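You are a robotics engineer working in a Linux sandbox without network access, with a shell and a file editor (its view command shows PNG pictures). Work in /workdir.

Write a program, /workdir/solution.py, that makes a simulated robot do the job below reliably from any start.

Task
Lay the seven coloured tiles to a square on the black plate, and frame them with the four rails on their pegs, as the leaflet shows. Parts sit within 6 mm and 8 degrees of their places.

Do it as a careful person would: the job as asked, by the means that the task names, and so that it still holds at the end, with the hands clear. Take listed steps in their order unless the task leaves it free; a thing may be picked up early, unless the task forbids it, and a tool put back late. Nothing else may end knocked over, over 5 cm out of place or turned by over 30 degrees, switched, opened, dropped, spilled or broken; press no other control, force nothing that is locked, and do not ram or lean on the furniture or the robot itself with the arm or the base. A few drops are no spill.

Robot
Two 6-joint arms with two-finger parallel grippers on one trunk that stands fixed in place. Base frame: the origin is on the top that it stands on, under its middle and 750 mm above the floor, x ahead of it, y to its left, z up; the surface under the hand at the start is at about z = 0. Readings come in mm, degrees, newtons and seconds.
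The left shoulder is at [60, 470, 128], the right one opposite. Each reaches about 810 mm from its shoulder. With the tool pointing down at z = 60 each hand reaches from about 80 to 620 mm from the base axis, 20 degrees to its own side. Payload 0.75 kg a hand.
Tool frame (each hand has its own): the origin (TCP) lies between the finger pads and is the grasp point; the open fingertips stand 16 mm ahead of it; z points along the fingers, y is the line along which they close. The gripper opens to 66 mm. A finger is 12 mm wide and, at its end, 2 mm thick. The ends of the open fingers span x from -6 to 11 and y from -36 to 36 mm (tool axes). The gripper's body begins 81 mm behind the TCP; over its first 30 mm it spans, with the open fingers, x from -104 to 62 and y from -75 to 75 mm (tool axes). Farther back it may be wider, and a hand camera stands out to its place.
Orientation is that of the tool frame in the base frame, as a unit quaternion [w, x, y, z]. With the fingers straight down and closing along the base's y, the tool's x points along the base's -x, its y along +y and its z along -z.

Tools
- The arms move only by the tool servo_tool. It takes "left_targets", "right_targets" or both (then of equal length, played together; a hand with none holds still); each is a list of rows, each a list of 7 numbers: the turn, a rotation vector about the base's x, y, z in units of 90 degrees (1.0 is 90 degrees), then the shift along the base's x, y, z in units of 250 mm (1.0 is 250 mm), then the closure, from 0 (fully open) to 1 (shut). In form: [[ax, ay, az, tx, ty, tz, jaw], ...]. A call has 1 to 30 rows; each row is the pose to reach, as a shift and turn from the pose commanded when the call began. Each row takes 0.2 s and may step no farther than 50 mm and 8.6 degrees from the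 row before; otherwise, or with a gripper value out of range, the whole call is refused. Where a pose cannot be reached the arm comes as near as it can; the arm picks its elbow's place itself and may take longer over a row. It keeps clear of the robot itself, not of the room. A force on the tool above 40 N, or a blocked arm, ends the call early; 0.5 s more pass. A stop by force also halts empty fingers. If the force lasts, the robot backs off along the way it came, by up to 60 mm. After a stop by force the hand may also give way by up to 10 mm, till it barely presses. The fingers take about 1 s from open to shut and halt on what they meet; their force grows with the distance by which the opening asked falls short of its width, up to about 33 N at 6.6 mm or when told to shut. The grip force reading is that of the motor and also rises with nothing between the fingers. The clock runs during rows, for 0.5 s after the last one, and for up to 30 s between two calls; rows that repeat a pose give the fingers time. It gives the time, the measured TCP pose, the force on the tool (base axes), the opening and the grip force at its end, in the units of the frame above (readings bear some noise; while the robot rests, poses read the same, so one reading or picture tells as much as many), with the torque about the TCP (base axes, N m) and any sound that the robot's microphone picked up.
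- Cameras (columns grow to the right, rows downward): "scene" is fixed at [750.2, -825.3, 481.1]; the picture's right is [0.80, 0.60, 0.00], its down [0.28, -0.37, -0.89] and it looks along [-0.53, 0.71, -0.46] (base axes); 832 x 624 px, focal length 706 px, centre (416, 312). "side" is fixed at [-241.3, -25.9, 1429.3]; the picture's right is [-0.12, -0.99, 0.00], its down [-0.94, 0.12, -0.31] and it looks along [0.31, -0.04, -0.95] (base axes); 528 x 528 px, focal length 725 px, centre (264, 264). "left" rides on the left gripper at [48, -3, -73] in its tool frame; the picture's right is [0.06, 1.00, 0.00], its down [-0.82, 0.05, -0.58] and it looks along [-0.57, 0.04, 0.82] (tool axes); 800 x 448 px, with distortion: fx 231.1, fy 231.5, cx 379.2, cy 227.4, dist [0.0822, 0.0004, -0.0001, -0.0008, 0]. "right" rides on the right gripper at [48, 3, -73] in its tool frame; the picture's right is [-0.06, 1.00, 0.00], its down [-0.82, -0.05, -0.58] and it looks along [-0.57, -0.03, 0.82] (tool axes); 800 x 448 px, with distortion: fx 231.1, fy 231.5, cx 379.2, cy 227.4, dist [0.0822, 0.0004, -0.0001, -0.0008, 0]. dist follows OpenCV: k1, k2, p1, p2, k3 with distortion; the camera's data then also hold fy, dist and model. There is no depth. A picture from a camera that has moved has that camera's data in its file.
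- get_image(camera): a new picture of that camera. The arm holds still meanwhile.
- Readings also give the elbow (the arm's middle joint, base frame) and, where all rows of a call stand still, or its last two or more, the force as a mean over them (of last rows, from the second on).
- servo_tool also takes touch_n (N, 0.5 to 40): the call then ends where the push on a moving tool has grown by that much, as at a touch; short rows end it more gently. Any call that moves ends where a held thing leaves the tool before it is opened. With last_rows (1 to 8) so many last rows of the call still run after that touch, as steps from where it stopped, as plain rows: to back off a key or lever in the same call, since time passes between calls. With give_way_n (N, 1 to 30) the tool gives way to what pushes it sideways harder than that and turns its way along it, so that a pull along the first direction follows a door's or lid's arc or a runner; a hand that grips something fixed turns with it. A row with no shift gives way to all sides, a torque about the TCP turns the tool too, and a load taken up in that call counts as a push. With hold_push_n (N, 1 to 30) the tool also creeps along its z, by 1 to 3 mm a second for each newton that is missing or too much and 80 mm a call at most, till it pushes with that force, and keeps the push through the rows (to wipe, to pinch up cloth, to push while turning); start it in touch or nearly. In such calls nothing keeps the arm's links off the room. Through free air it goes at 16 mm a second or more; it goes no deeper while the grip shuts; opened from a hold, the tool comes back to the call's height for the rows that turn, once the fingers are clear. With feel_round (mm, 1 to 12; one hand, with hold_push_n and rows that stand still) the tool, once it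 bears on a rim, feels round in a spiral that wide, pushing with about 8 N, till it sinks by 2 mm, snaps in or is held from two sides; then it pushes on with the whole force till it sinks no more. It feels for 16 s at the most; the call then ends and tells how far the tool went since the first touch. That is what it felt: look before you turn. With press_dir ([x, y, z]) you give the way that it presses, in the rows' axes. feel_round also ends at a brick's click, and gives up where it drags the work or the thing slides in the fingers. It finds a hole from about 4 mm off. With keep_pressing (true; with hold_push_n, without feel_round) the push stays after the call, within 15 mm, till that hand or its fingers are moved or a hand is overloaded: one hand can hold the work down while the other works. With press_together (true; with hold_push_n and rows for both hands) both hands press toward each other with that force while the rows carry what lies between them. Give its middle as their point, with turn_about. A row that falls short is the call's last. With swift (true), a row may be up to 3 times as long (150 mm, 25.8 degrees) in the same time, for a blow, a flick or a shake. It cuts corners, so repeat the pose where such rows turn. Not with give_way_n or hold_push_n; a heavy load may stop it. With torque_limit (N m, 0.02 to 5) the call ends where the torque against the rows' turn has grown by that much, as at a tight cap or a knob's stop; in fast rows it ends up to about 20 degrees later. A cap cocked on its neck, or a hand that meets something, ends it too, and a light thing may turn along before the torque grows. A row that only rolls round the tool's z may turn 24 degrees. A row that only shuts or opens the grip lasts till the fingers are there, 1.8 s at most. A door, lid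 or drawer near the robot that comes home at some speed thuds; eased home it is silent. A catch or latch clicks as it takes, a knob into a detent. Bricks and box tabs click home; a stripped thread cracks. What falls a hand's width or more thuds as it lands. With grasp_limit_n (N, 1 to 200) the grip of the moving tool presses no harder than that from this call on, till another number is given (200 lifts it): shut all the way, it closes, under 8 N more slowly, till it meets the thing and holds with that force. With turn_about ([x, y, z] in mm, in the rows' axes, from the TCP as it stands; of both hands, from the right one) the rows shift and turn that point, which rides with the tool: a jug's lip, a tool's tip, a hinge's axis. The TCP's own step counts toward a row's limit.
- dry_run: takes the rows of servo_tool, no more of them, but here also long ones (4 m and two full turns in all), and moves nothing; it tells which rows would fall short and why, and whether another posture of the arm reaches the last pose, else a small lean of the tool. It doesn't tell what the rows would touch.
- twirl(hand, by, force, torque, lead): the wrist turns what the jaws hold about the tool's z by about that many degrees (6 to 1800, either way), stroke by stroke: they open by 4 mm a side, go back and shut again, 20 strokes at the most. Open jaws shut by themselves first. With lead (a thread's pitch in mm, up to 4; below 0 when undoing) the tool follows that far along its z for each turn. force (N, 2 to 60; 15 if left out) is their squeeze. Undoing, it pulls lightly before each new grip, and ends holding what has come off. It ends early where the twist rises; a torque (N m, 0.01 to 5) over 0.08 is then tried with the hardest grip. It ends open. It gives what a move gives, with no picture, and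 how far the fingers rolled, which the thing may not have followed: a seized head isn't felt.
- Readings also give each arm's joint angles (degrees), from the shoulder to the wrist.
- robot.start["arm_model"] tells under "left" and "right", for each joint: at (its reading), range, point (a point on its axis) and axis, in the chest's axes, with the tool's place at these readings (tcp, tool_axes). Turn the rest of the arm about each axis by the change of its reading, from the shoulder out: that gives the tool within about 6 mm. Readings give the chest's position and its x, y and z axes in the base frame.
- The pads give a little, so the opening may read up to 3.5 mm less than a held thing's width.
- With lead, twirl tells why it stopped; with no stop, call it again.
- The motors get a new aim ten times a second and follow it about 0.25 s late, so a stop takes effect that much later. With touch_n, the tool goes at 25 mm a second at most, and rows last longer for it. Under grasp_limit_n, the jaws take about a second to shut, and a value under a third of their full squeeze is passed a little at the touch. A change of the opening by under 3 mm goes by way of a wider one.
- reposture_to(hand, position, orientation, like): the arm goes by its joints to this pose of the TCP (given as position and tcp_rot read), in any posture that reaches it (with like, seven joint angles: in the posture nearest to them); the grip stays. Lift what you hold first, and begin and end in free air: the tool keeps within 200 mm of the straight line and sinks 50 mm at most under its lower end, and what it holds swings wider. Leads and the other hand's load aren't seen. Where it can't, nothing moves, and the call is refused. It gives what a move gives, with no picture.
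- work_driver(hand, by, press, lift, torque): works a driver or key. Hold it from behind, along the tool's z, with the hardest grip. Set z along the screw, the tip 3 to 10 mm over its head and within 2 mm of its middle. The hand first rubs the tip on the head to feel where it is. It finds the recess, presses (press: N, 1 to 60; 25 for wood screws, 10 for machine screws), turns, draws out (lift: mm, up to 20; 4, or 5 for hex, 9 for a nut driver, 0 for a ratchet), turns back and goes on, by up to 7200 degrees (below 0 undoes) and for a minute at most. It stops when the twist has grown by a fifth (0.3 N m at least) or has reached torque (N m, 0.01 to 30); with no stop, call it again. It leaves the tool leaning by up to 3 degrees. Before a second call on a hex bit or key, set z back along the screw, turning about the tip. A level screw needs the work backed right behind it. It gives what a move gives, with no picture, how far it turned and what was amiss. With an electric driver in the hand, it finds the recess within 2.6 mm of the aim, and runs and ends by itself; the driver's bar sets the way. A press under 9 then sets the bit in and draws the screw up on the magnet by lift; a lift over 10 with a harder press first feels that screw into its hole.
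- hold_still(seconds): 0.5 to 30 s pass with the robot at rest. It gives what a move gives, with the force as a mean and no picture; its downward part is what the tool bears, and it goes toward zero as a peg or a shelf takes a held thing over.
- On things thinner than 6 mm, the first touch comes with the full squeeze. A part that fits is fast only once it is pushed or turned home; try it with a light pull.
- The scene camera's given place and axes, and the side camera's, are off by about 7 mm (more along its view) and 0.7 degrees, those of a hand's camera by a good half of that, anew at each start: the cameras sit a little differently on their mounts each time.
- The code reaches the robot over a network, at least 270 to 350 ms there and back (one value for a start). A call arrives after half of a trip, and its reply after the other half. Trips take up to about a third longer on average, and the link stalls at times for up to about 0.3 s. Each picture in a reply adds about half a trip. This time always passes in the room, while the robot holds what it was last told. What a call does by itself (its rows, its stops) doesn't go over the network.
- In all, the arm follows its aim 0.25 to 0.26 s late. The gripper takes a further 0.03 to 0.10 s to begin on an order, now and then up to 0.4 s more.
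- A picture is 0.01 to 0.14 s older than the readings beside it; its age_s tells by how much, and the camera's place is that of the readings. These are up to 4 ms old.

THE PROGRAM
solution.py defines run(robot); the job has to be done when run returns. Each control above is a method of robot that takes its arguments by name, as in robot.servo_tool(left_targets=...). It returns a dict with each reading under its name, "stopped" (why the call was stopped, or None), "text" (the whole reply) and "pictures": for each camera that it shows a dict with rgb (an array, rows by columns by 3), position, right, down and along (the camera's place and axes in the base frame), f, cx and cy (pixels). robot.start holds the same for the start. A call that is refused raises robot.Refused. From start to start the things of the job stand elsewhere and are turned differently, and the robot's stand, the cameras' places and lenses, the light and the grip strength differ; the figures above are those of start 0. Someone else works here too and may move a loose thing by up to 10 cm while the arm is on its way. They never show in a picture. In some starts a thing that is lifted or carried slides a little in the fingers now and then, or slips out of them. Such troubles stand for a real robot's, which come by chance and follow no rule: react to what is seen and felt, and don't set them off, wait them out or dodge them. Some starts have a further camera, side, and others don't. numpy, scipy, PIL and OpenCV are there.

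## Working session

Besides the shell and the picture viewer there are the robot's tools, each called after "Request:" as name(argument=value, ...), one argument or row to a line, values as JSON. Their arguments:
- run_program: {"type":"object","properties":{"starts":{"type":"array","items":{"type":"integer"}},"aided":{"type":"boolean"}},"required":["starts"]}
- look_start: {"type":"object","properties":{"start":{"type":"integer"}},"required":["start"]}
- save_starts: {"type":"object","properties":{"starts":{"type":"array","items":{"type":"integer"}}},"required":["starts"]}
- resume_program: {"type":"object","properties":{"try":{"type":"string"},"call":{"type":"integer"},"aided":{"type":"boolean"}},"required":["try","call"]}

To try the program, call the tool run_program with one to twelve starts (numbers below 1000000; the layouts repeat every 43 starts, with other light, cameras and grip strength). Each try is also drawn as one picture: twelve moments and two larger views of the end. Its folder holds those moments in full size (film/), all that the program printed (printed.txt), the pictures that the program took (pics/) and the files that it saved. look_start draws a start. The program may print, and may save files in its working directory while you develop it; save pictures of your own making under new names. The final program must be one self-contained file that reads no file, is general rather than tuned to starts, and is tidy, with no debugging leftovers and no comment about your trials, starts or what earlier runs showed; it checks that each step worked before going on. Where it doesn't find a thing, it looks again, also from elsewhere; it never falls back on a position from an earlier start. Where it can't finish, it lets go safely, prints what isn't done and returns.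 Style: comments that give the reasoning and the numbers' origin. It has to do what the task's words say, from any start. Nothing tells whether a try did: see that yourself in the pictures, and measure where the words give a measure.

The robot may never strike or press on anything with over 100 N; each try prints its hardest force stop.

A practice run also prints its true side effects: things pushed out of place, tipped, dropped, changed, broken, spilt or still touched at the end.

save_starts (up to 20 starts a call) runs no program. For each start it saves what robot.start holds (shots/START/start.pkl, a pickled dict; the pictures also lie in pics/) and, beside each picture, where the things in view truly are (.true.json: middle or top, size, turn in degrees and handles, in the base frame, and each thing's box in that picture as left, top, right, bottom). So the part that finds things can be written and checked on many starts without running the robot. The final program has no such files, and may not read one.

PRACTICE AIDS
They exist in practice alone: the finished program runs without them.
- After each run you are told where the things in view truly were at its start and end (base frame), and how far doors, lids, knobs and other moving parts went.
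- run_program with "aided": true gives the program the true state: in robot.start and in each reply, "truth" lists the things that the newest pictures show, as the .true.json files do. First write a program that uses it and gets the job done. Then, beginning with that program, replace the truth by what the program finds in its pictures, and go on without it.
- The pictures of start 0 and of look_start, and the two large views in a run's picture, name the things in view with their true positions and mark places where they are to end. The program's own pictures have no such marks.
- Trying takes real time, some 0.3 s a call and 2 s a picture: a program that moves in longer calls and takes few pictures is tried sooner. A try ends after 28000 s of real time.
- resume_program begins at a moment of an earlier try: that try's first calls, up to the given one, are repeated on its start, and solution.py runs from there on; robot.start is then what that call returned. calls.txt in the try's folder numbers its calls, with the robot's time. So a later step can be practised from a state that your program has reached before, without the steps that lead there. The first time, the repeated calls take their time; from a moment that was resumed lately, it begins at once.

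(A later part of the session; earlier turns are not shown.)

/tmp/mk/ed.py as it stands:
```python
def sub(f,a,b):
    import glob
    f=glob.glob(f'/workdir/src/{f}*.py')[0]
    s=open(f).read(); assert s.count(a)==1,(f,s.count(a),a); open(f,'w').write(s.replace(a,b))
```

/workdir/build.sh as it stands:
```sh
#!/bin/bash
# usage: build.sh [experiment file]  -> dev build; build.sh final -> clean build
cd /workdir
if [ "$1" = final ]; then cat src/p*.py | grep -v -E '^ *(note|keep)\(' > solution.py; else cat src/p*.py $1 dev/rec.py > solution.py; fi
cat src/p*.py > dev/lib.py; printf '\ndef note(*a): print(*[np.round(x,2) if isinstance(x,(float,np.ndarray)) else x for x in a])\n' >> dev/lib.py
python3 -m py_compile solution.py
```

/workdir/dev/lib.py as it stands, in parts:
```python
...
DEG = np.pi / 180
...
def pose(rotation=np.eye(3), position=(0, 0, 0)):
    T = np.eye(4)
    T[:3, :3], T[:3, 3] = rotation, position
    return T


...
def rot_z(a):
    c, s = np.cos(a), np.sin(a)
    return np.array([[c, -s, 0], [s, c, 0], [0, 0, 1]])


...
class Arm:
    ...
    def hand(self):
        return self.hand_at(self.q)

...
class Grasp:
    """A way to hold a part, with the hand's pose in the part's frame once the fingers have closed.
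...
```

```bash
cd /workdir && ./build.sh dev/x5.py && cat dev/x5.py dev/rec.py && cat src/p7_reach.py src/p8_hands.py
```

```text
def keep(job):
    """development: state to resume from"""
    robots = [a.robot for a in job.arms]
    for a in job.arms: a.robot = None
    def enc(o):
        if isinstance(o, (Job, Arm, Scene, Planner, Body, Grid, Grasp)):
            if id(o) not in memo:
                memo[id(o)] = None; memo[id(o)] = (type(o).__name__, {k: enc(v) for k, v in o.__dict__.items() if k != "grasps"})
            return ('@', id(o))
        if isinstance(o, dict): return {'__d': [(enc(k), enc(v)) for k, v in o.items()]}
        if isinstance(o, list): return [enc(v) for v in o]
        if isinstance(o, set): return {'__s': [enc(v) for v in o]}
        if isinstance(o, np.ndarray) and o.size > 200000: return None
        return o
    memo = {}; root = enc(job)
    KEEP.setdefault('states', {})[len(REC.log) - 1 + KEEP.get('base', 0)] = pickle.dumps((root, memo))
    for a, r in zip(job.arms, robots): a.robot = r
    note('KEPT')
def restore(data, robot):
    root, memo = pickle.loads(data)
    objs = {i: globals()[c].__new__(globals()[c]) for i, (c, _) in memo.items()}
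    def dec(o):
        if isinstance(o, tuple) and len(o) == 2 and isinstance(o[0], str) and o[0] == '@': return objs[o[1]]
        if isinstance(o, dict): return {dec(k): dec(v) for k, v in o['__d']} if '__d' in o else {dec(v) for v in o['__s']}
        if isinstance(o, list): return [dec(v) for v in o]
        return o
    for i, (c, d) in memo.items(): objs[i].__dict__.update({k: dec(v) for k, v in d.items()})
    job = dec(root); job.scene.grid = Scene().grid
    for a in job.arms: a.robot = robot
    for p in job.scene.parts:
        fresh = Part(p.name); fresh.shape(getattr(p, 'flipped', False)); fresh = fresh.__dict__
        p.__dict__.update({k: v for k, v in fresh.items() if k not in p.__dict__ or k in ('corners', 'outline', 'offsets', 'samples')})
    job.__dict__.update({k: v for k, v in getattr(Job, 'DEFAULTS', {}).items() if k not in job.__dict__})
    return job


# ---- development only: record every reply
import pickle, time, traceback
class Recorder:
    def __init__(s, robot):
        s._r = robot; s.start = robot.start; s.Refused = robot.Refused; s.log = [('start', {}, robot.start)]
    def __getattr__(s, name):
        f = getattr(s._r, name)
        def call(**k):
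            r = f(**k)
            keep = dict(r)
            if name == 'get_image':
                p = dict(r['pictures'][k['camera']]); p['png'] = cv2.imencode('.png', p.pop('rgb'), [cv2.IMWRITE_PNG_COMPRESSION, 1])[1]
                keep['pictures'] = {k['camera']: p}
            s.log.append((name, k, keep))
            return r
        return call
NOTES = []
def note(*a):
    NOTES.append(f'[{len(REC.log) - 1}] ' + ' '.join(str(np.round(x, 2)) if isinstance(x, (float, np.ndarray)) else str(x) for x in a))
KEEP = {}
_run = run
def run(robot):
    global REC
    np.set_printoptions(precision=2, suppress=True, linewidth=200)
    REC = Recorder(robot); t = time.time(); c = time.process_time()
    try:
        _run(REC)
    except Exception:
        note(traceback.format_exc()); print('CRASH', traceback.format_exc()[-300:])
    finally:
        note('real', time.time() - t, 'cpu', time.process_time() - c)
        pickle.dump(REC.log, open('log.pkl', 'wb')); open('notes.txt', 'w').write('\n'.join(NOTES) + '\n')
        pickle.dump(KEEP, open('keep.pkl', 'wb'))


# ------------------------------------------------------- room for the hand

TRAVEL_HEIGHT = 62.0        # of the fingertips: over every part and switch, yet a short fall for a part that slips
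POLE = Body(ring(36, 8), 1500, np.eye(4))


def cheapest(ways):
    """The ways that are possible at all, in the order of their cost, which each has in first place."""
    return sorted((way for way in ways if way[0] < np.inf), key=lambda way: way[0])


def rim_points(x0, x1, half, z):
    corners = box(x0, x1, -half, half)
    k = np.arange(0, 1, 0.1)[:, None, None]
    return at_height((corners + k * (np.roll(corners, -1, axis=0) - corners)).reshape(-1, 2), z)


# The open fingers, and the gripper's body as the task gives it, in the hand frame.
HAND_HULL = np.vstack([rim_points(-5, 5, 35, 0), rim_points(-25, 15, 58, -50), rim_points(-104, 62, 75, -97),
                       rim_points(-104, 62, 75, -127), rim_points(-115, 62, 75, -170), rim_points(-45, 45, 45, -230)])
HAND_WAIST = rim_points(-45, 45, 75, -110)       # what of it first meets the arm's own foot


def finger_room(T, gaps, bodies, shifts=np.zeros(2), sides=(-1, 1)):
    """Least distance of the fingers from low things, while the opening is anywhere between the two gaps."""
    room = np.full(shifts.shape[:-1], 20.0)
    for side in sides:
        def section(h):
            outline = box(-TIP_HALF - 0.36 * h, TIP_HALF + 0.2 * h, gaps[0] / 2, gaps[1] / 2 + finger_thickness(h))
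            return apply(T, at_height(outline * (1, side), -h))
        tip = section(0)
        for body in bodies:
            depth = body.top - tip[:, 2].min()
            if depth > -3 and norm(body.T[:2, 3] - T[:2, 3]) < 220:
                beside = gap_between(hull(np.vstack([tip, section(max(depth, 0))])), body.footprint, shifts)
                # Passing over a thing is as good as passing beside it, with a smaller margin.
                room = np.minimum(room, np.maximum(beside, -3 * depth if depth < 0 else -np.inf))
    return room


def finger_thickness(height):
    return 1.6 + 0.45 * height


class Grasp:
    """A way to hold a part, with the hand's pose in the part's frame once the fingers have closed.

    Before that it stands at approach, and each finger has play to spare. cost rates it for taking the
    part, clumsiness for laying it; where that is infinite, it only gets a part out of an awkward spot.
    """

    def __init__(self, hand, approach, width, play, cost, clumsiness=np.inf):
        self.hand, self.approach, self.width, self.cost, self.clumsiness = hand, approach, width, cost, clumsiness
        self.opening = min(OPEN, width + 2 * play)

    def aligned(self, grip):
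        """The nearest pose in the hand that flat pads allow: slid along them, or turned between them."""
        return twist(twist_of(grip @ self.hand) * (1, 0, 1, 0, 1, 0)) @ inv(self.hand)

    def doubt(self, slide, swing):
        """Covariance of the held part's pose, in its own axes, if it may have slid and swung so far."""
        R, p = self.hand[:3, :3], self.hand[:3, 3]
        change = np.block([[R, np.cross(p, R.T).T], [np.zeros((3, 3)), R]])
        return change @ np.diag([slide, 0.5, slide, 0.5 * DEG, swing * DEG, 0.6 * DEG]) ** 2 @ change.T


def grasps_of(part):
    """Across the longest side and through the centre of area: a triangle's tip meets the other pad."""
    lengths = norm(np.roll(part.outline, -1, axis=0) - part.outline, axis=1)
    across = normals(part.outline)[lengths > lengths.max() - 1][:max(1, part.folds // 2)]
    slides = {"rail": (0, 20, -20, 40, -40), "green": (0, 9, -9), "red": (0, 7, -7)}.get(part.name, (0,))
    grasps = []
    for n, slide, pitch in product(np.vstack([across, -across]), slides, (0, 12, -12, 25, -25)):
        extent = part.corners[:, :2] @ n
        along, width = np.array([n[1], -n[0]]), np.ptp(extent)
        if part.is_rail:
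            # The tips stay above the tiles beside it. Off its middle or at a slant, a rail is hard to aim.
            place, height, clumsiness = slide, 7.0, (slide / 20) ** 2 + 1.5 * (pitch / 12) ** 2
        elif pitch:
            # Only the lower corner of a slanted fingertip gets beside a tile: that goes low and to the middle.
            place, height, clumsiness = slide + 0.12 * pitch, 0.6, np.inf
        else:
            place, height, clumsiness = slide, 1.8, 0.0
        middle = n * (extent.max() + extent.min()) / 2 + place * along
        hand = hand_pose((*middle, height + TIP_HALF * abs(np.sin(pitch * DEG))),
                         np.arctan2(along[1], along[0]), pitch * DEG)
        cost = abs(slide) / 20 + abs(pitch) / 8
        grasps += [Grasp(hand, hand, width, 5.5, cost, clumsiness), Grasp(hand, hand, width, 2.2, cost + 1.5, clumsiness)]
        for sign in (1, -1):
            # Off-centre, one finger first draws the part toward the other; askew, they turn it.
            shift = min(15, (OPEN - width) / 2 - 4)
            if shift > 5:
                grasps.append(Grasp(hand, hand @ flat(0, sign * shift), width, shift + 4, cost + 2))
            if part.is_rail:
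                grasps.append(Grasp(hand, part.rolled(np.eye(4), sign * 20 * DEG) @ hand, width, 8, cost + 1))
                upright = part.rolled(np.eye(4), sign * np.pi / 2) @ raised(hand, 2)
                grasps.append(Grasp(upright, upright, RAIL_HEIGHT, 6, cost))
            else:
                askew = pose(rot_z(sign * 11 * DEG) @ hand[:3, :3], hand[:3, 3])
                grasps.append(Grasp(hand, askew, width, 6.5, cost + 3 + 2 * (width > 60)))
        if not part.is_rail:
            grasps.append(Grasp(raised(hand, 1.2), raised(hand, 1.2), width, 4, cost + 2))
    return grasps


class Planner:
    """Chooses poses and paths that the arms reach without meeting the leaflet, the trunk or themselves."""

    def __init__(self, scene):
        self.scene = scene

    def clearance(self, arm, T, load=np.zeros((0, 3))):
        """Distance of the hand, its load and the forearm from the leaflet and the trunk."""
        wrist = apply(T, (0, 0, -WRIST_TO_TCP - TCP_TO_TIP))
        forearm = wrist + np.outer((50, 100, 150), unit(arm.shoulder - wrist))
        points = apply(T, np.vstack([HAND_HULL, load]))
        return min(min(body.beyond(points).max(axis=1).min(), body.beyond(forearm).max(axis=1).min() - 45)
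                   for body in (POLE, self.scene.leaflet) if body.T is not None)

    def cost(self, arm, T, grace=0):
        """How ill the pose suits the arm, with room to come down on it; infinite where it cannot.

        grace (mm or degrees) lets a chosen pose stand when a closer look has shifted it a little.
        """
        if T[2, 2] > -0.69 or norm(T[:2, 3] - arm.shoulder[:2]) > 690 or not arm.reaches(raised(T, 55 - 10 * grace)):
            return np.inf
        q = arm.joints_for(T)
        spare = np.minimum(q - JOINT_LOW, JOINT_HIGH - q) / DEG
        clearance = self.clearance(arm, T)
        foot = norm(apply(T, HAND_WAIST)[:, :2] - arm.shoulder[:2], axis=1).min()
        if min(spare.min() - 4, clearance - 7, foot - 84, apply(T, HAND_HULL[80:])[:, 2].min() - 28) < -grace:
            return np.inf
        return 3 * ramp(spare[2], 30, 5) + ramp(spare[5], 40, 4) + 4 * ramp(clearance, 35, 5) \
            + 5 * ramp(foot, 115, 85) + 5 * ramp(abs(T[2, 1]), 0.15, 0.7)

    def route(self, arm, A, B, load):
        """Corners of the shortest clear way from A to B, round the leaflet and the trunk."""
        def brought(T, x, y, swing):
            """T at another place: turned as before, or swung along with the arm, which spares the wrist."""
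            place = np.array([x, y, T[2, 3]])
            return pose(rot_z(swing * (arm.bearing(place) - arm.bearing(T[:3, 3]))) @ T[:3, :3], place)

        def upright(T):
            return hand_pose(T[:3, 3], yaw_of(T @ DOWN))

        # A leaning hand swings its wrist about as it turns, which may be out of reach.
        ways = [[B], [upright(A), B], [upright(B), B], [upright(A), upright(B), B]]
        for x, swing in product((180, 240, 300, 360), (0, 1)):
            out, back = (brought(T, x, T[1, 3], swing) for T in (A, B))
            ways += [[brought(T, x, (A[1, 3] + B[1, 3]) / 2, swing), B] for T in (A, B)]
            ways += [[out, B], [back, B], [out, back, B]]
        ways.sort(key=lambda way: sum(norm(a[:3, 3] - b[:3, 3]) + 20 for a, b in zip([A] + way, way)))

        def margins(T):
            """From the leaflet and the trunk, from the arm's own foot, and from its full stretch."""
            return np.array([self.clearance(arm, T, load), norm(T[:2, 3] - arm.shoulder[:2]) - 190,
                             30 + 10 * (arm.joints_for(T)[2] - JOINT_LOW[2]) / DEG])

        # On the way, no margin may get smaller than 30 mm, or than it is at either end.
        wanted = np.min([np.full(3, 30), margins(A), margins(B)], axis=0) - 2
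        least = []
        for way in ways:
            least.append(np.min([margins(T) for a, b in zip([A] + way, way) for T in arm.line(a, b, 20)], axis=0))
            if np.all(least[-1] >= wanted):
                return way
        best = np.min(least - wanted, axis=1).argmax()
        note("route", least[best], wanted)
        if np.any(least[best] < np.minimum(wanted, 5) - 2):
            raise Trouble(f"no clear way for the {arm.name} hand")
        return ways[best]


# ------------------------------------------------------------ single actions

FORK, FORK_PLAY = 20.0, 4.0     # for raking: an opening that no tile passes, and how far behind it the fingers land


class Hands:
    """Looking, picking, setting down and sliding, with one arm at a time."""

    def __init__(self, robot):
        self.arms = [Arm(robot, "left"), Arm(robot, "right")]
        self.scene = Scene()
        self.planner = Planner(self.scene)
        self.active = None              # the arm that is out over the table
        self.held = None                # the part in its fingers ...
        self.grasp = None               # ... how it was taken ...
        self.grip = None                # ... and that part's pose in the hand frame
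        self.plate_seen = True          # whether the last picture of the plate showed it in its place

    def park(self):
        arm, self.active = self.active, None
        if arm:
            self.move(arm, hand_pose((270, 440 * arm.side, 210), -45 * DEG * arm.side))

    def travel(self, arm, T):
        if arm is not self.active:
            self.park()
            self.active = arm
        self.move(arm, T)

    def move(self, arm, T):
        load = apply(self.grip, self.held.corners) if self.held else np.zeros((0, 3))
        start, end = (raised(X, max(0, TRAVEL_HEIGHT - X[2, 3])) for X in (arm.hand, T))
        way = self.planner.route(arm, start, end, load)
        stopped = arm.go(*([start] if start[2, 3] > arm.hand[2, 3] + 15 else []), *way, step=40)
        note("move", arm.name, T[:3, 3], yaw_of(T @ DOWN) / DEG, len(way), "miss", arm.hand[:3, 3] - end[:3, 3], stopped)
        self.feel(arm)
        if norm(arm.hand[:3, 3] - end[:3, 3]) > 12 and not stopped:
            stopped = arm.go(end)
        if stopped or norm(arm.hand[:3, 3] - end[:3, 3]) > 25:
            raise Trouble(f"the {arm.name} hand did not get where it should: {stopped}")

    def allowed(self, arm, T):
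        """Near its trunk or the arm's own foot, the robot has the last word on a pose."""
        if norm(T[:2, 3]) > 175 and norm(T[:2, 3] - arm.shoulder[:2]) > 230:
            return True
        if arm is not self.active:
            self.park()
        start = hand_pose(arm.shoulder * (1, 1, 0) + (250, -200 * arm.side, 90), -40 * DEG * arm.side)
        # Near its own body the robot only edges on, row by row: so the last stretch has many rows.
        way = [start] + arm.line(start, raised(T, 60), 150)[::-3][::-1] + [raised(T, h) for h in (45, 30, 20, 12, 10)]
        return arm.would_reach(way, [moved(T, d) for d in ((2, 2, 10), (-2, -2, 6), (2, -2, 2), (-2, 2, -1))])

    def overlook(self, point, height):
        """Pictures of a place from one side after another, the handiest first."""
        ways = []
        for arm, yaw, back in product([self.active] if self.held else self.arms,
                                      np.arange(0, 360, 30) * DEG, (15, 60, 105, 150)):
            T = hand_pose(point * (1, 1, 0) + rot_z(yaw) @ (-back, 0, height), yaw)
            ways.append((self.planner.cost(arm, raised(T, -20)) + back / 40 + 2 * (arm is not self.active)
                         + 4 * ramp(norm(T[:2, 3] - arm.shoulder[:2]), 290, 220)
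                         + 4 * ramp(norm(T[:2, 3]), 200, 150), arm, yaw, T))
        taken = []
        for cost, arm, yaw, T in sorted(ways, key=lambda way: way[0]):
            if cost < 9 and all(abs(wrap(yaw - other)) > 80 * DEG for other in taken):
                taken.append(yaw)
                self.travel(arm, T)
                yield self.look(arm)

    def look(self, arm):
        """A picture, from which the held part, the plate and the parts on it are measured anew."""
        shot, scene = arm.look(), self.scene
        self.feel(arm)
        if self.held:
            # The part may have slid in the fingers: a second, wider search shows that.
            part, prior = self.held, shot.hand @ self.grasp.aligned(self.grip)
            fits = [fit_part([shot], part, prior, self.grasp.doubt(slide, swing), reaches, lifted=True)
                    for slide, swing, reaches in ((1.5, 0.7, (6, 4, 2, 2)), (6, 10, (20, 14, 8, 4, 2, 2)))]
            T, support, _ = fits[1] if fits[1][1] > fits[0][1] + 0.1 else fits[0]
            note("  held", part.name, twist_of(self.grasp.hand @ inv(shot.hand) @ T) / [1, 1, 1, DEG, DEG, DEG], float(fits[0][1]), float(fits[1][1]), "gap", arm.gap)
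            if support > 0.4:
                self.grip = inv(shot.hand) @ T
            part.T = shot.hand @ self.grip
        if norm(shot.hand[:2, 3] - scene.anchor[:2, 3]) < 130:
            self.plate_seen = scene.refit_plate(shot)
            for part in scene.parts:
                if part.laid:
                    self.follow_up(shot, part)
        return shot

    def feel(self, arm):
        """Check that the held part is still between the fingers."""
        if self.held and arm.gap < self.grasp.width - 6:
            part, self.held, self.grasp = self.held, None, None
            part.lose(arm.hand[:3, 3])
            raise Trouble(f"{part} slipped out of the fingers")

    def follow_up(self, shot, part):
        """Update a part that lies on the plate; what the picture does not show stays as it was."""
        T = self.place_of(part)
        guess = self.scene.plate.T @ flat(*T[:2, 3], yaw_of(T), PLATE_TOP)
        fit, support, _ = fit_part([shot], part, guess, spread(1.5, 0.4, 0.3, 1.5), (6, 3, 2), self.scene.parts)
        if support > 0.6 and tilt_of(T) < 2.5 * DEG:
            part.T = fit
        note("  laid", part.name, self.offset(part), float(support))

    def place_of(self, part):
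        return inv(self.scene.plate.T) @ part.T

    def offset(self, part):
        """The part's distance from its place: away, to the left, up (mm) and turned (degrees)."""
        T = self.place_of(part)
        return np.r_[T[:3, 3] - part.home[:3, 3], wrap(yaw_of(T) - yaw_of(part.home), 2 * np.pi / part.folds) / DEG]

    def hover(self, arm, T):
        """Bring the hand over a pose on the plate, and look; someone may have moved the plate meanwhile."""
        scene = self.scene
        place = inv(scene.plate.T) @ T
        self.travel(arm, raised(T, 45))
        self.look(arm)
        if not self.plate_seen:
            self.find_plate()
            self.travel(arm, raised(scene.plate.T @ place, 45))
            self.look(arm)

    def find_plate(self):
        """Look at the plate from higher up. If it has been moved, that was by 100 mm at the most."""
        scene, shots = self.scene, []
        for shot in self.overlook(scene.anchor[:3, 3], 170):
            if self.plate_seen:
                return
            shots.append(shot)
            guess = spot_plate(shots, [part for part in scene.parts if part.laid], scene.board)
            T, _, good, wanted = catch_plate(shot, guess, spread(8, 0.6, 0.15, 3), (14, 8, 5, 3, 2))
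            note("find plate", T[:2, 3], yaw_of(T) / DEG, good, wanted)
            if good > max(40, 0.6 * wanted) and norm(T[:2, 3] - scene.anchor[:2, 3]) < 120:
                scene.anchor = flat(*T[:2, 3], yaw_of(T))
                scene.set_plate(T)
                return
        raise Trouble("the plate is not to be made out")

    def rehearse(self, arm, T, height, slant=np.zeros(3)):
        """Practise the descent in the air above T until the arm ends where it is asked to."""
        for trust in (0.9, 0.6, 0.5):
            miss = arm.land(raised(T, height), trust, slant)
            note("  rehearse", miss)
            if norm(miss) < (1.2 if trust > 0.8 else 1.8):
                break

    def descend(self, arm, T, beside, above):
        """Land on T within these tolerances; the fingers may end on something, which shows as height.

        If they keep ending a little high, that is the table: far out, heights are up to 3 mm off.
        """
        for attempt in range(4):
            self.rehearse(arm, T, 16)
            miss = arm.land(T, 0.0)
            note("  land", miss, "force", arm.force)
            if norm(miss[:2]) < beside + 0.2 * attempt and miss[2] < above + 0.6 * attempt:
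                return
        raise Trouble(f"the {arm.name} hand does not come down where it should")

    def room_for(self, part, grasp, but=()):
        """How much room the open fingers have beside other things and above the table."""
        T = part.T @ grasp.approach
        tips = apply(T, at_height(box(-TIP_HALF, TIP_HALF, -grasp.opening / 2, grasp.opening / 2), 0))
        return min(finger_room(T, (grasp.width, grasp.opening), self.scene.low_things(part, *but)),
                   3 * tips[:, 2].min() + 3)

    def pick(self, arm, part, grasp):
        self.grasp = grasp
        room = self.room_for(part, grasp)
        arm.aim_gap(OPEN)
        self.travel(arm, raised(part.T @ grasp.approach, 55))
        shots = [self.look(arm)]
        self.confirm(part, shots)
        self.review(shots[0], part.middle, 60, but=part)
        if self.planner.cost(arm, part.T @ grasp.approach, 3) == np.inf or self.room_for(part, grasp) < min(room - 1, 0.5):
            raise Trouble(f"seen from close by, {part} needs another grasp")
        arm.aim_gap(grasp.opening)
        arm.land(raised(part.T @ grasp.approach, 22), 1.0)
        self.confirm(part, shots[:int(tilt_of(part.T) > 2 * DEG)] + [self.look(arm)])
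        play, lower = (grasp.opening - grasp.width) / 2, 1.5 * min(part.missed, 2)
        self.descend(arm, raised(part.T @ grasp.approach, -lower), np.clip(play - 0.4, 1.3, 2.5), 1.8 + lower)
        grip = inv(arm.hand @ inv(grasp.approach) @ grasp.hand) @ part.T
        arm.relax()
        arm.set_gap(0)
        note("  closed", arm.gap, float(grasp.width))
        if not -3.8 < arm.gap - grasp.width < 2:        # the pads give by up to 3.5 mm
            part.missed += 1
            arm.set_gap(grasp.opening)
            raise Trouble(f"the fingers did not close on {part}")
        self.held, self.grip, part.laid, part.missed = part, grasp.aligned(grip), False, 0
        arm.rise(45)
        self.look(arm)

    def review(self, shot, point, radius, but=None):
        """Measure the loose parts round a point again, as far as this picture shows them well."""
        for part in self.scene.loose():
            if part is not but and part is not self.held and outside(point, part.footprint) < radius:
                self.scene.measure(part, [shot], part.T, (9, 6, 4, 2, 2), least=0.85 if part.is_rail else 0.7)

    def confirm(self, part, shots):
        """Measure a part from close by, just before it is taken."""
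        if not self.scene.measure(part, shots, part.T, (14, 8, 4, 2, 2)):
            part.lose()
            self.grasp = None
            raise Trouble(f"{part} is no longer where it was")

    def release(self, arm, play):
        """Open by so much on each side, and go up with the fingers still that close."""
        arm.relax()
        note("  release", float(play), "tips", (inv(self.scene.plate.T) @ arm.hand)[:3, 3])
        arm.set_gap(min(OPEN, arm.gap + 1.3 + 2 * play))
        note("  released", arm.gap, "tips", (inv(self.scene.plate.T) @ arm.hand)[:3, 3])
        part, self.held, self.grasp = self.held, None, None
        part.T = arm.hand @ self.grip
        arm.rise(45)
        arm.aim_gap(OPEN)

    def set_down(self, arm, T):
        """Leave the held part at a free place."""
        part = self.held
        self.travel(arm, raised(T @ inv(self.grip), 45))
        self.look(arm)
        hand = T @ inv(self.grip)
        arm.land(raised(hand, 16), 1.0)
        miss = arm.land(raised(hand, 0.5), 0.0)
        note("  set down", miss)
        self.feel(arm)
        self.release(arm, 5)
        part.T = part.resting(part.T, self.scene.floor_at(T[:2, 3]), 0)

    def rake(self, arm, part, fork, shift):
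        """Set the parted fingertips down behind the part, at fork from its centre, and draw it along by the shift."""
        self.travel(arm, raised(moved(fork, part.middle * (1, 1, 0)), 55))
        self.confirm(part, [self.look(arm)])
        arm.aim_gap(FORK)
        start = moved(fork, part.middle * (1, 1, 0))
        self.descend(arm, start, 2.5, 3.5)
        # Aimed a little low, the tips brush the table rather than ride over the part.
        stopped = arm.go(raised(moved(start, shift + FORK_PLAY * unit(shift)), -1), step=6, trust=0.5)
        note("  raked", arm.hand[:3, 3] - start[:3, 3], shift, arm.force, stopped)
        arm.rise(45)
        arm.aim_gap(OPEN)
        part.lose(part.middle + shift)      # it turns on the way

    def knock_over(self, T):
        """Brush along x of T over a tile that stands there on edge; the lowest of them is 32 mm high."""
        scene, ways = self.scene, []
        for arm, heading, yaw in product(self.arms, (0, np.pi), np.arange(0, 360, 90) * DEG):
            start, end = (T @ flat(0, 0, heading) @ hand_pose((x, 0, 19), yaw) for x in (-24, 20))
            room = min(finger_room(X, (0, 0), scene.low_things()) for X in (start, end))
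            free = min(outside(end[:3, 3], part.footprint) for part in scene.parts if part.T is not None)
            strange = scene.strange(np.vstack([apply(X, at_height(ring(8, 4), 0)) for X in (start, end)]))
            ways.append((max(self.planner.cost(arm, X) for X in (start, end)) + 20 * ramp(room, 4, 0)
                         + 20 * strange + 2 * ramp(free, 20, 0), arm, start, end))
        for _, arm, start, end in cheapest(ways)[:1]:
            arm.aim_gap(0)
            self.travel(arm, raised(start, 45))
            arm.land(start, 1.0)
            arm.go(end, step=8)
            arm.rise(45)
            arm.aim_gap(OPEN)

    def push(self, arm, tip, stroke):
        """Set the shut fingers down and open them, so that one of them pushes a tile along.

        The jaws move far more exactly than the arm does. stroke(hand) gives the opening that brings
        the finger to its goal from where the hand has really come to rest; poses are in the plate frame.
        """
        plate = self.scene.plate
        arm.aim_gap(0)
        self.hover(arm, plate.T @ tip)
        arm.land(raised(plate.T @ tip, 20), 1.0)
        self.descend(arm, plate.T @ tip, 2.0, 1.3)
        arm.relax()
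        hand = inv(plate.T) @ arm.hand
        arm.set_gap(stroke(hand))
        note("  pushed", float(stroke(hand)), arm.gap, "height", hand[2, 3] - PLATE_TOP, "gave", (inv(plate.T) @ arm.hand - hand)[:3, 3], "force", arm.force)
        arm.set_gap(0)
        arm.rise(45)
        arm.aim_gap(OPEN)
```

```bash
cd /workdir && cat dev/ed.py && python3 - <<'E'
import sys; sys.path.insert(0,'dev')
from ed import sub
sub('pb', "((3.0, 6.0), (-2.0, 2.0))", "((3.0, 6.0), (-2.0, 2.5))")
sub('p7', """            else:
                askew = pose(rot_z(sign * 11 * DEG) @ hand[:3, :3], hand[:3, 3])
                grasps.append(Grasp(hand, askew, width, 6.5, cost + 3 + 2 * (width > 60)))""",
"""            elif width < 60:
                askew = pose(rot_z(sign * 11 * DEG) @ hand[:3, :3], hand[:3, 3])
                grasps.append(Grasp(hand, askew, width, 6.5, cost + 3))""")
E
./build.sh dev/x5.py && cat dev/mock.py | head -60
```

```text
def sub(f,a,b):
    import glob
    f=glob.glob(f'/workdir/src/{f}*.py')[0]
    s=open(f).read(); assert s.count(a)==1,(f,s.count(a),a); open(f,'w').write(s.replace(a,b))
"""planner-only walk through each layout"""
from lay import *
import lib,time
def boxes(th):
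    out=[]
    for n,l in th.items():
        for x in l:
            if not any(k in n for k in('tile','frame','rail board','leaflet','button','switch')) and 'size' in x and abs(x['centre'][0]-300)<450 and abs(x['centre'][1])<600 and x['foot_top_z'][0]>-5:
                a,b=x['size'][:2];out.append((n,Body(box(-a/2,a/2,-b/2,b/2),x['foot_top_z'][1],flat(*x['centre'][:2],x['yaw']*DEG))))
    return out
class Robot:
    def __init__(s,st): s.start=pickle.load(open(f'shots/{st}/start.pkl','rb'))
class Mock(Job):
    def allowed(s,arm,T): return True
    def examine(s,*a): return []
    def inspect(s): pass
    def fly(s,arm,T):
        load=apply(s.grip,s.held.corners) if s.held else np.zeros((0,3))
        A=s.at if arm is s.active else hand_pose((270,440*arm.side,210),-45*DEG*arm.side)
        s.planner.route(arm,A,raised(T,55),load);s.at=raised(T,55);s.active=arm
    def pick(s,arm,part,grasp):
        T=part.T@grasp.approach;s.fly(arm,T);c=s.planner.cost(arm,T);r=s.room_for(part,grasp)
        un=finger_room(T,(grasp.width,grasp.opening),[b for n,b in s.extra])
        hullgap=min([b.beyond(apply(T,HAND_HULL)).max(1).min() for n,b in s.extra]+[99])
        s.txt.append(f"{part.name}:{arm.name[0]}"+(f"(c{c:.1f} g{grasp.cost:.1f} r{r:.1f} foot{norm(T[:2,3]-arm.shoulder[:2]):.0f} pole{norm(T[:2,3]):.0f})" if c>3 or grasp.cost>2.6 or r<1.5 else '')+(f"!!other{un:.0f},{hullgap:.0f}" if un<4 or hullgap<6 else ''))
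        s.held,s.grasp,s.grip=part,grasp,inv(grasp.hand)
    def rake(s,arm,part,fork,shift):
        T=moved(fork,part.middle*(1,1,0));s.fly(arm,T)
        s.txt.append(f"RAKE {part.name}:{arm.name[0]} c{s.planner.cost(arm,T):.1f} tilt{tilt_of(fork)/DEG:.0f} {np.round(shift[:2])}");part.T=part.resting(moved(part.T,shift),0,0)
    def find_all(s): pass
    def set_down(s,arm,T):
        s.fly(arm,T@inv(s.grip));p=s.held;s.txt[-1]+=f"->[{T[0,3]:.0f},{T[1,3]:.0f} c{s.planner.cost(arm,T@inv(s.grip)):.0f}]";p.T=p.resting(T,s.scene.floor_at(T[:2,3]),0);s.held=None
    def put(s,part,goal):
        arm,end=s.fetch(part,goal);T=s.hand_for(end);s.fly(arm,T);c=s.planner.cost(arm,T)
        if c>3: s.txt[-1]+=f"=>c{c:.1f}"
        part.T,part.laid,s.held=s.scene.plate.T@end,True,None
    def lay_rail(s,rail): s.put(rail,rail.home)
    def lay_tile(s,part): s.put(part,moved(part.home,(*WAITING[part.name],0)))
    def tidy(s,*a): pass
    def overhang(s,h): return -1
def setup(st):
    th,P,rails=layout(st);job=Mock(Robot(st));sc=job.scene;job.txt=[]
    x=th['frame plate'][0];sc.anchor=flat(*x['centre'][:2],wrap(x['yaw']*DEG,np.pi/2));sc.set_plate(sc.anchor)
    x=th.get('rail board',[dict(centre=sc.anchor[:2,3]+(60,-235),yaw=-90)])[0];sc.board.T=flat(*x['centre'][:2],x['yaw']*DEG)
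    sc.leaflet.T=sc.anchor@flat(176,-14)@pose(rot_x(np.pi/2),(0,LEAFLET_HALF,0))
    for k,T in P.items(): sc.tiles[k].T=T
    for r,(T,tilt,span) in zip(sc.rails,rails):
        pitch=np.arcsin(np.clip((span-12-(6*np.sin(2*tilt*DEG)+1 if tilt>15 else 0))/146,0,1)) if tilt<80 else 0
        roll=np.sqrt(max((tilt*DEG)**2-pitch**2,0)) if tilt>10 else 0
        c=[r.rolled(T@flat(0,0,0,6)@pose(rot_y(a*pitch))@flat(0,0,0,-6),b*roll) for a in(1,-1) for b in(1,-1)]
        def pen(T):
            pts=apply(T,np.vstack([(1-k)*r.corners+k*r.corners[[1,0,3,2,5,4,7,6]] for k in np.linspace(0,.5,12)]))
            return sum(np.clip(-b.beyond(pts).max(1),0,None).sum() for b in (sc.board,sc.plate))+np.clip(-pts[:,2],0,None).sum()
        r.T=min(c,key=pen)
    job.extra=boxes(th)
    sc.known[:]=True
    for b in [b for n,b in job.extra]+[Body(ring(60,8),9,flat(0,0))]+[Body(ring(100,8),9,flat(40,y)) for y in(470,-470)]+[Body(box(0,200,-215,215),9,sc.anchor@flat(170,-14))]: sc.known&=~sc.grid.mask(b.footprint)
    return job
if __name__=='__main__':
    lib.note=lambda *a:None;lib.keep=lambda *a:None
```

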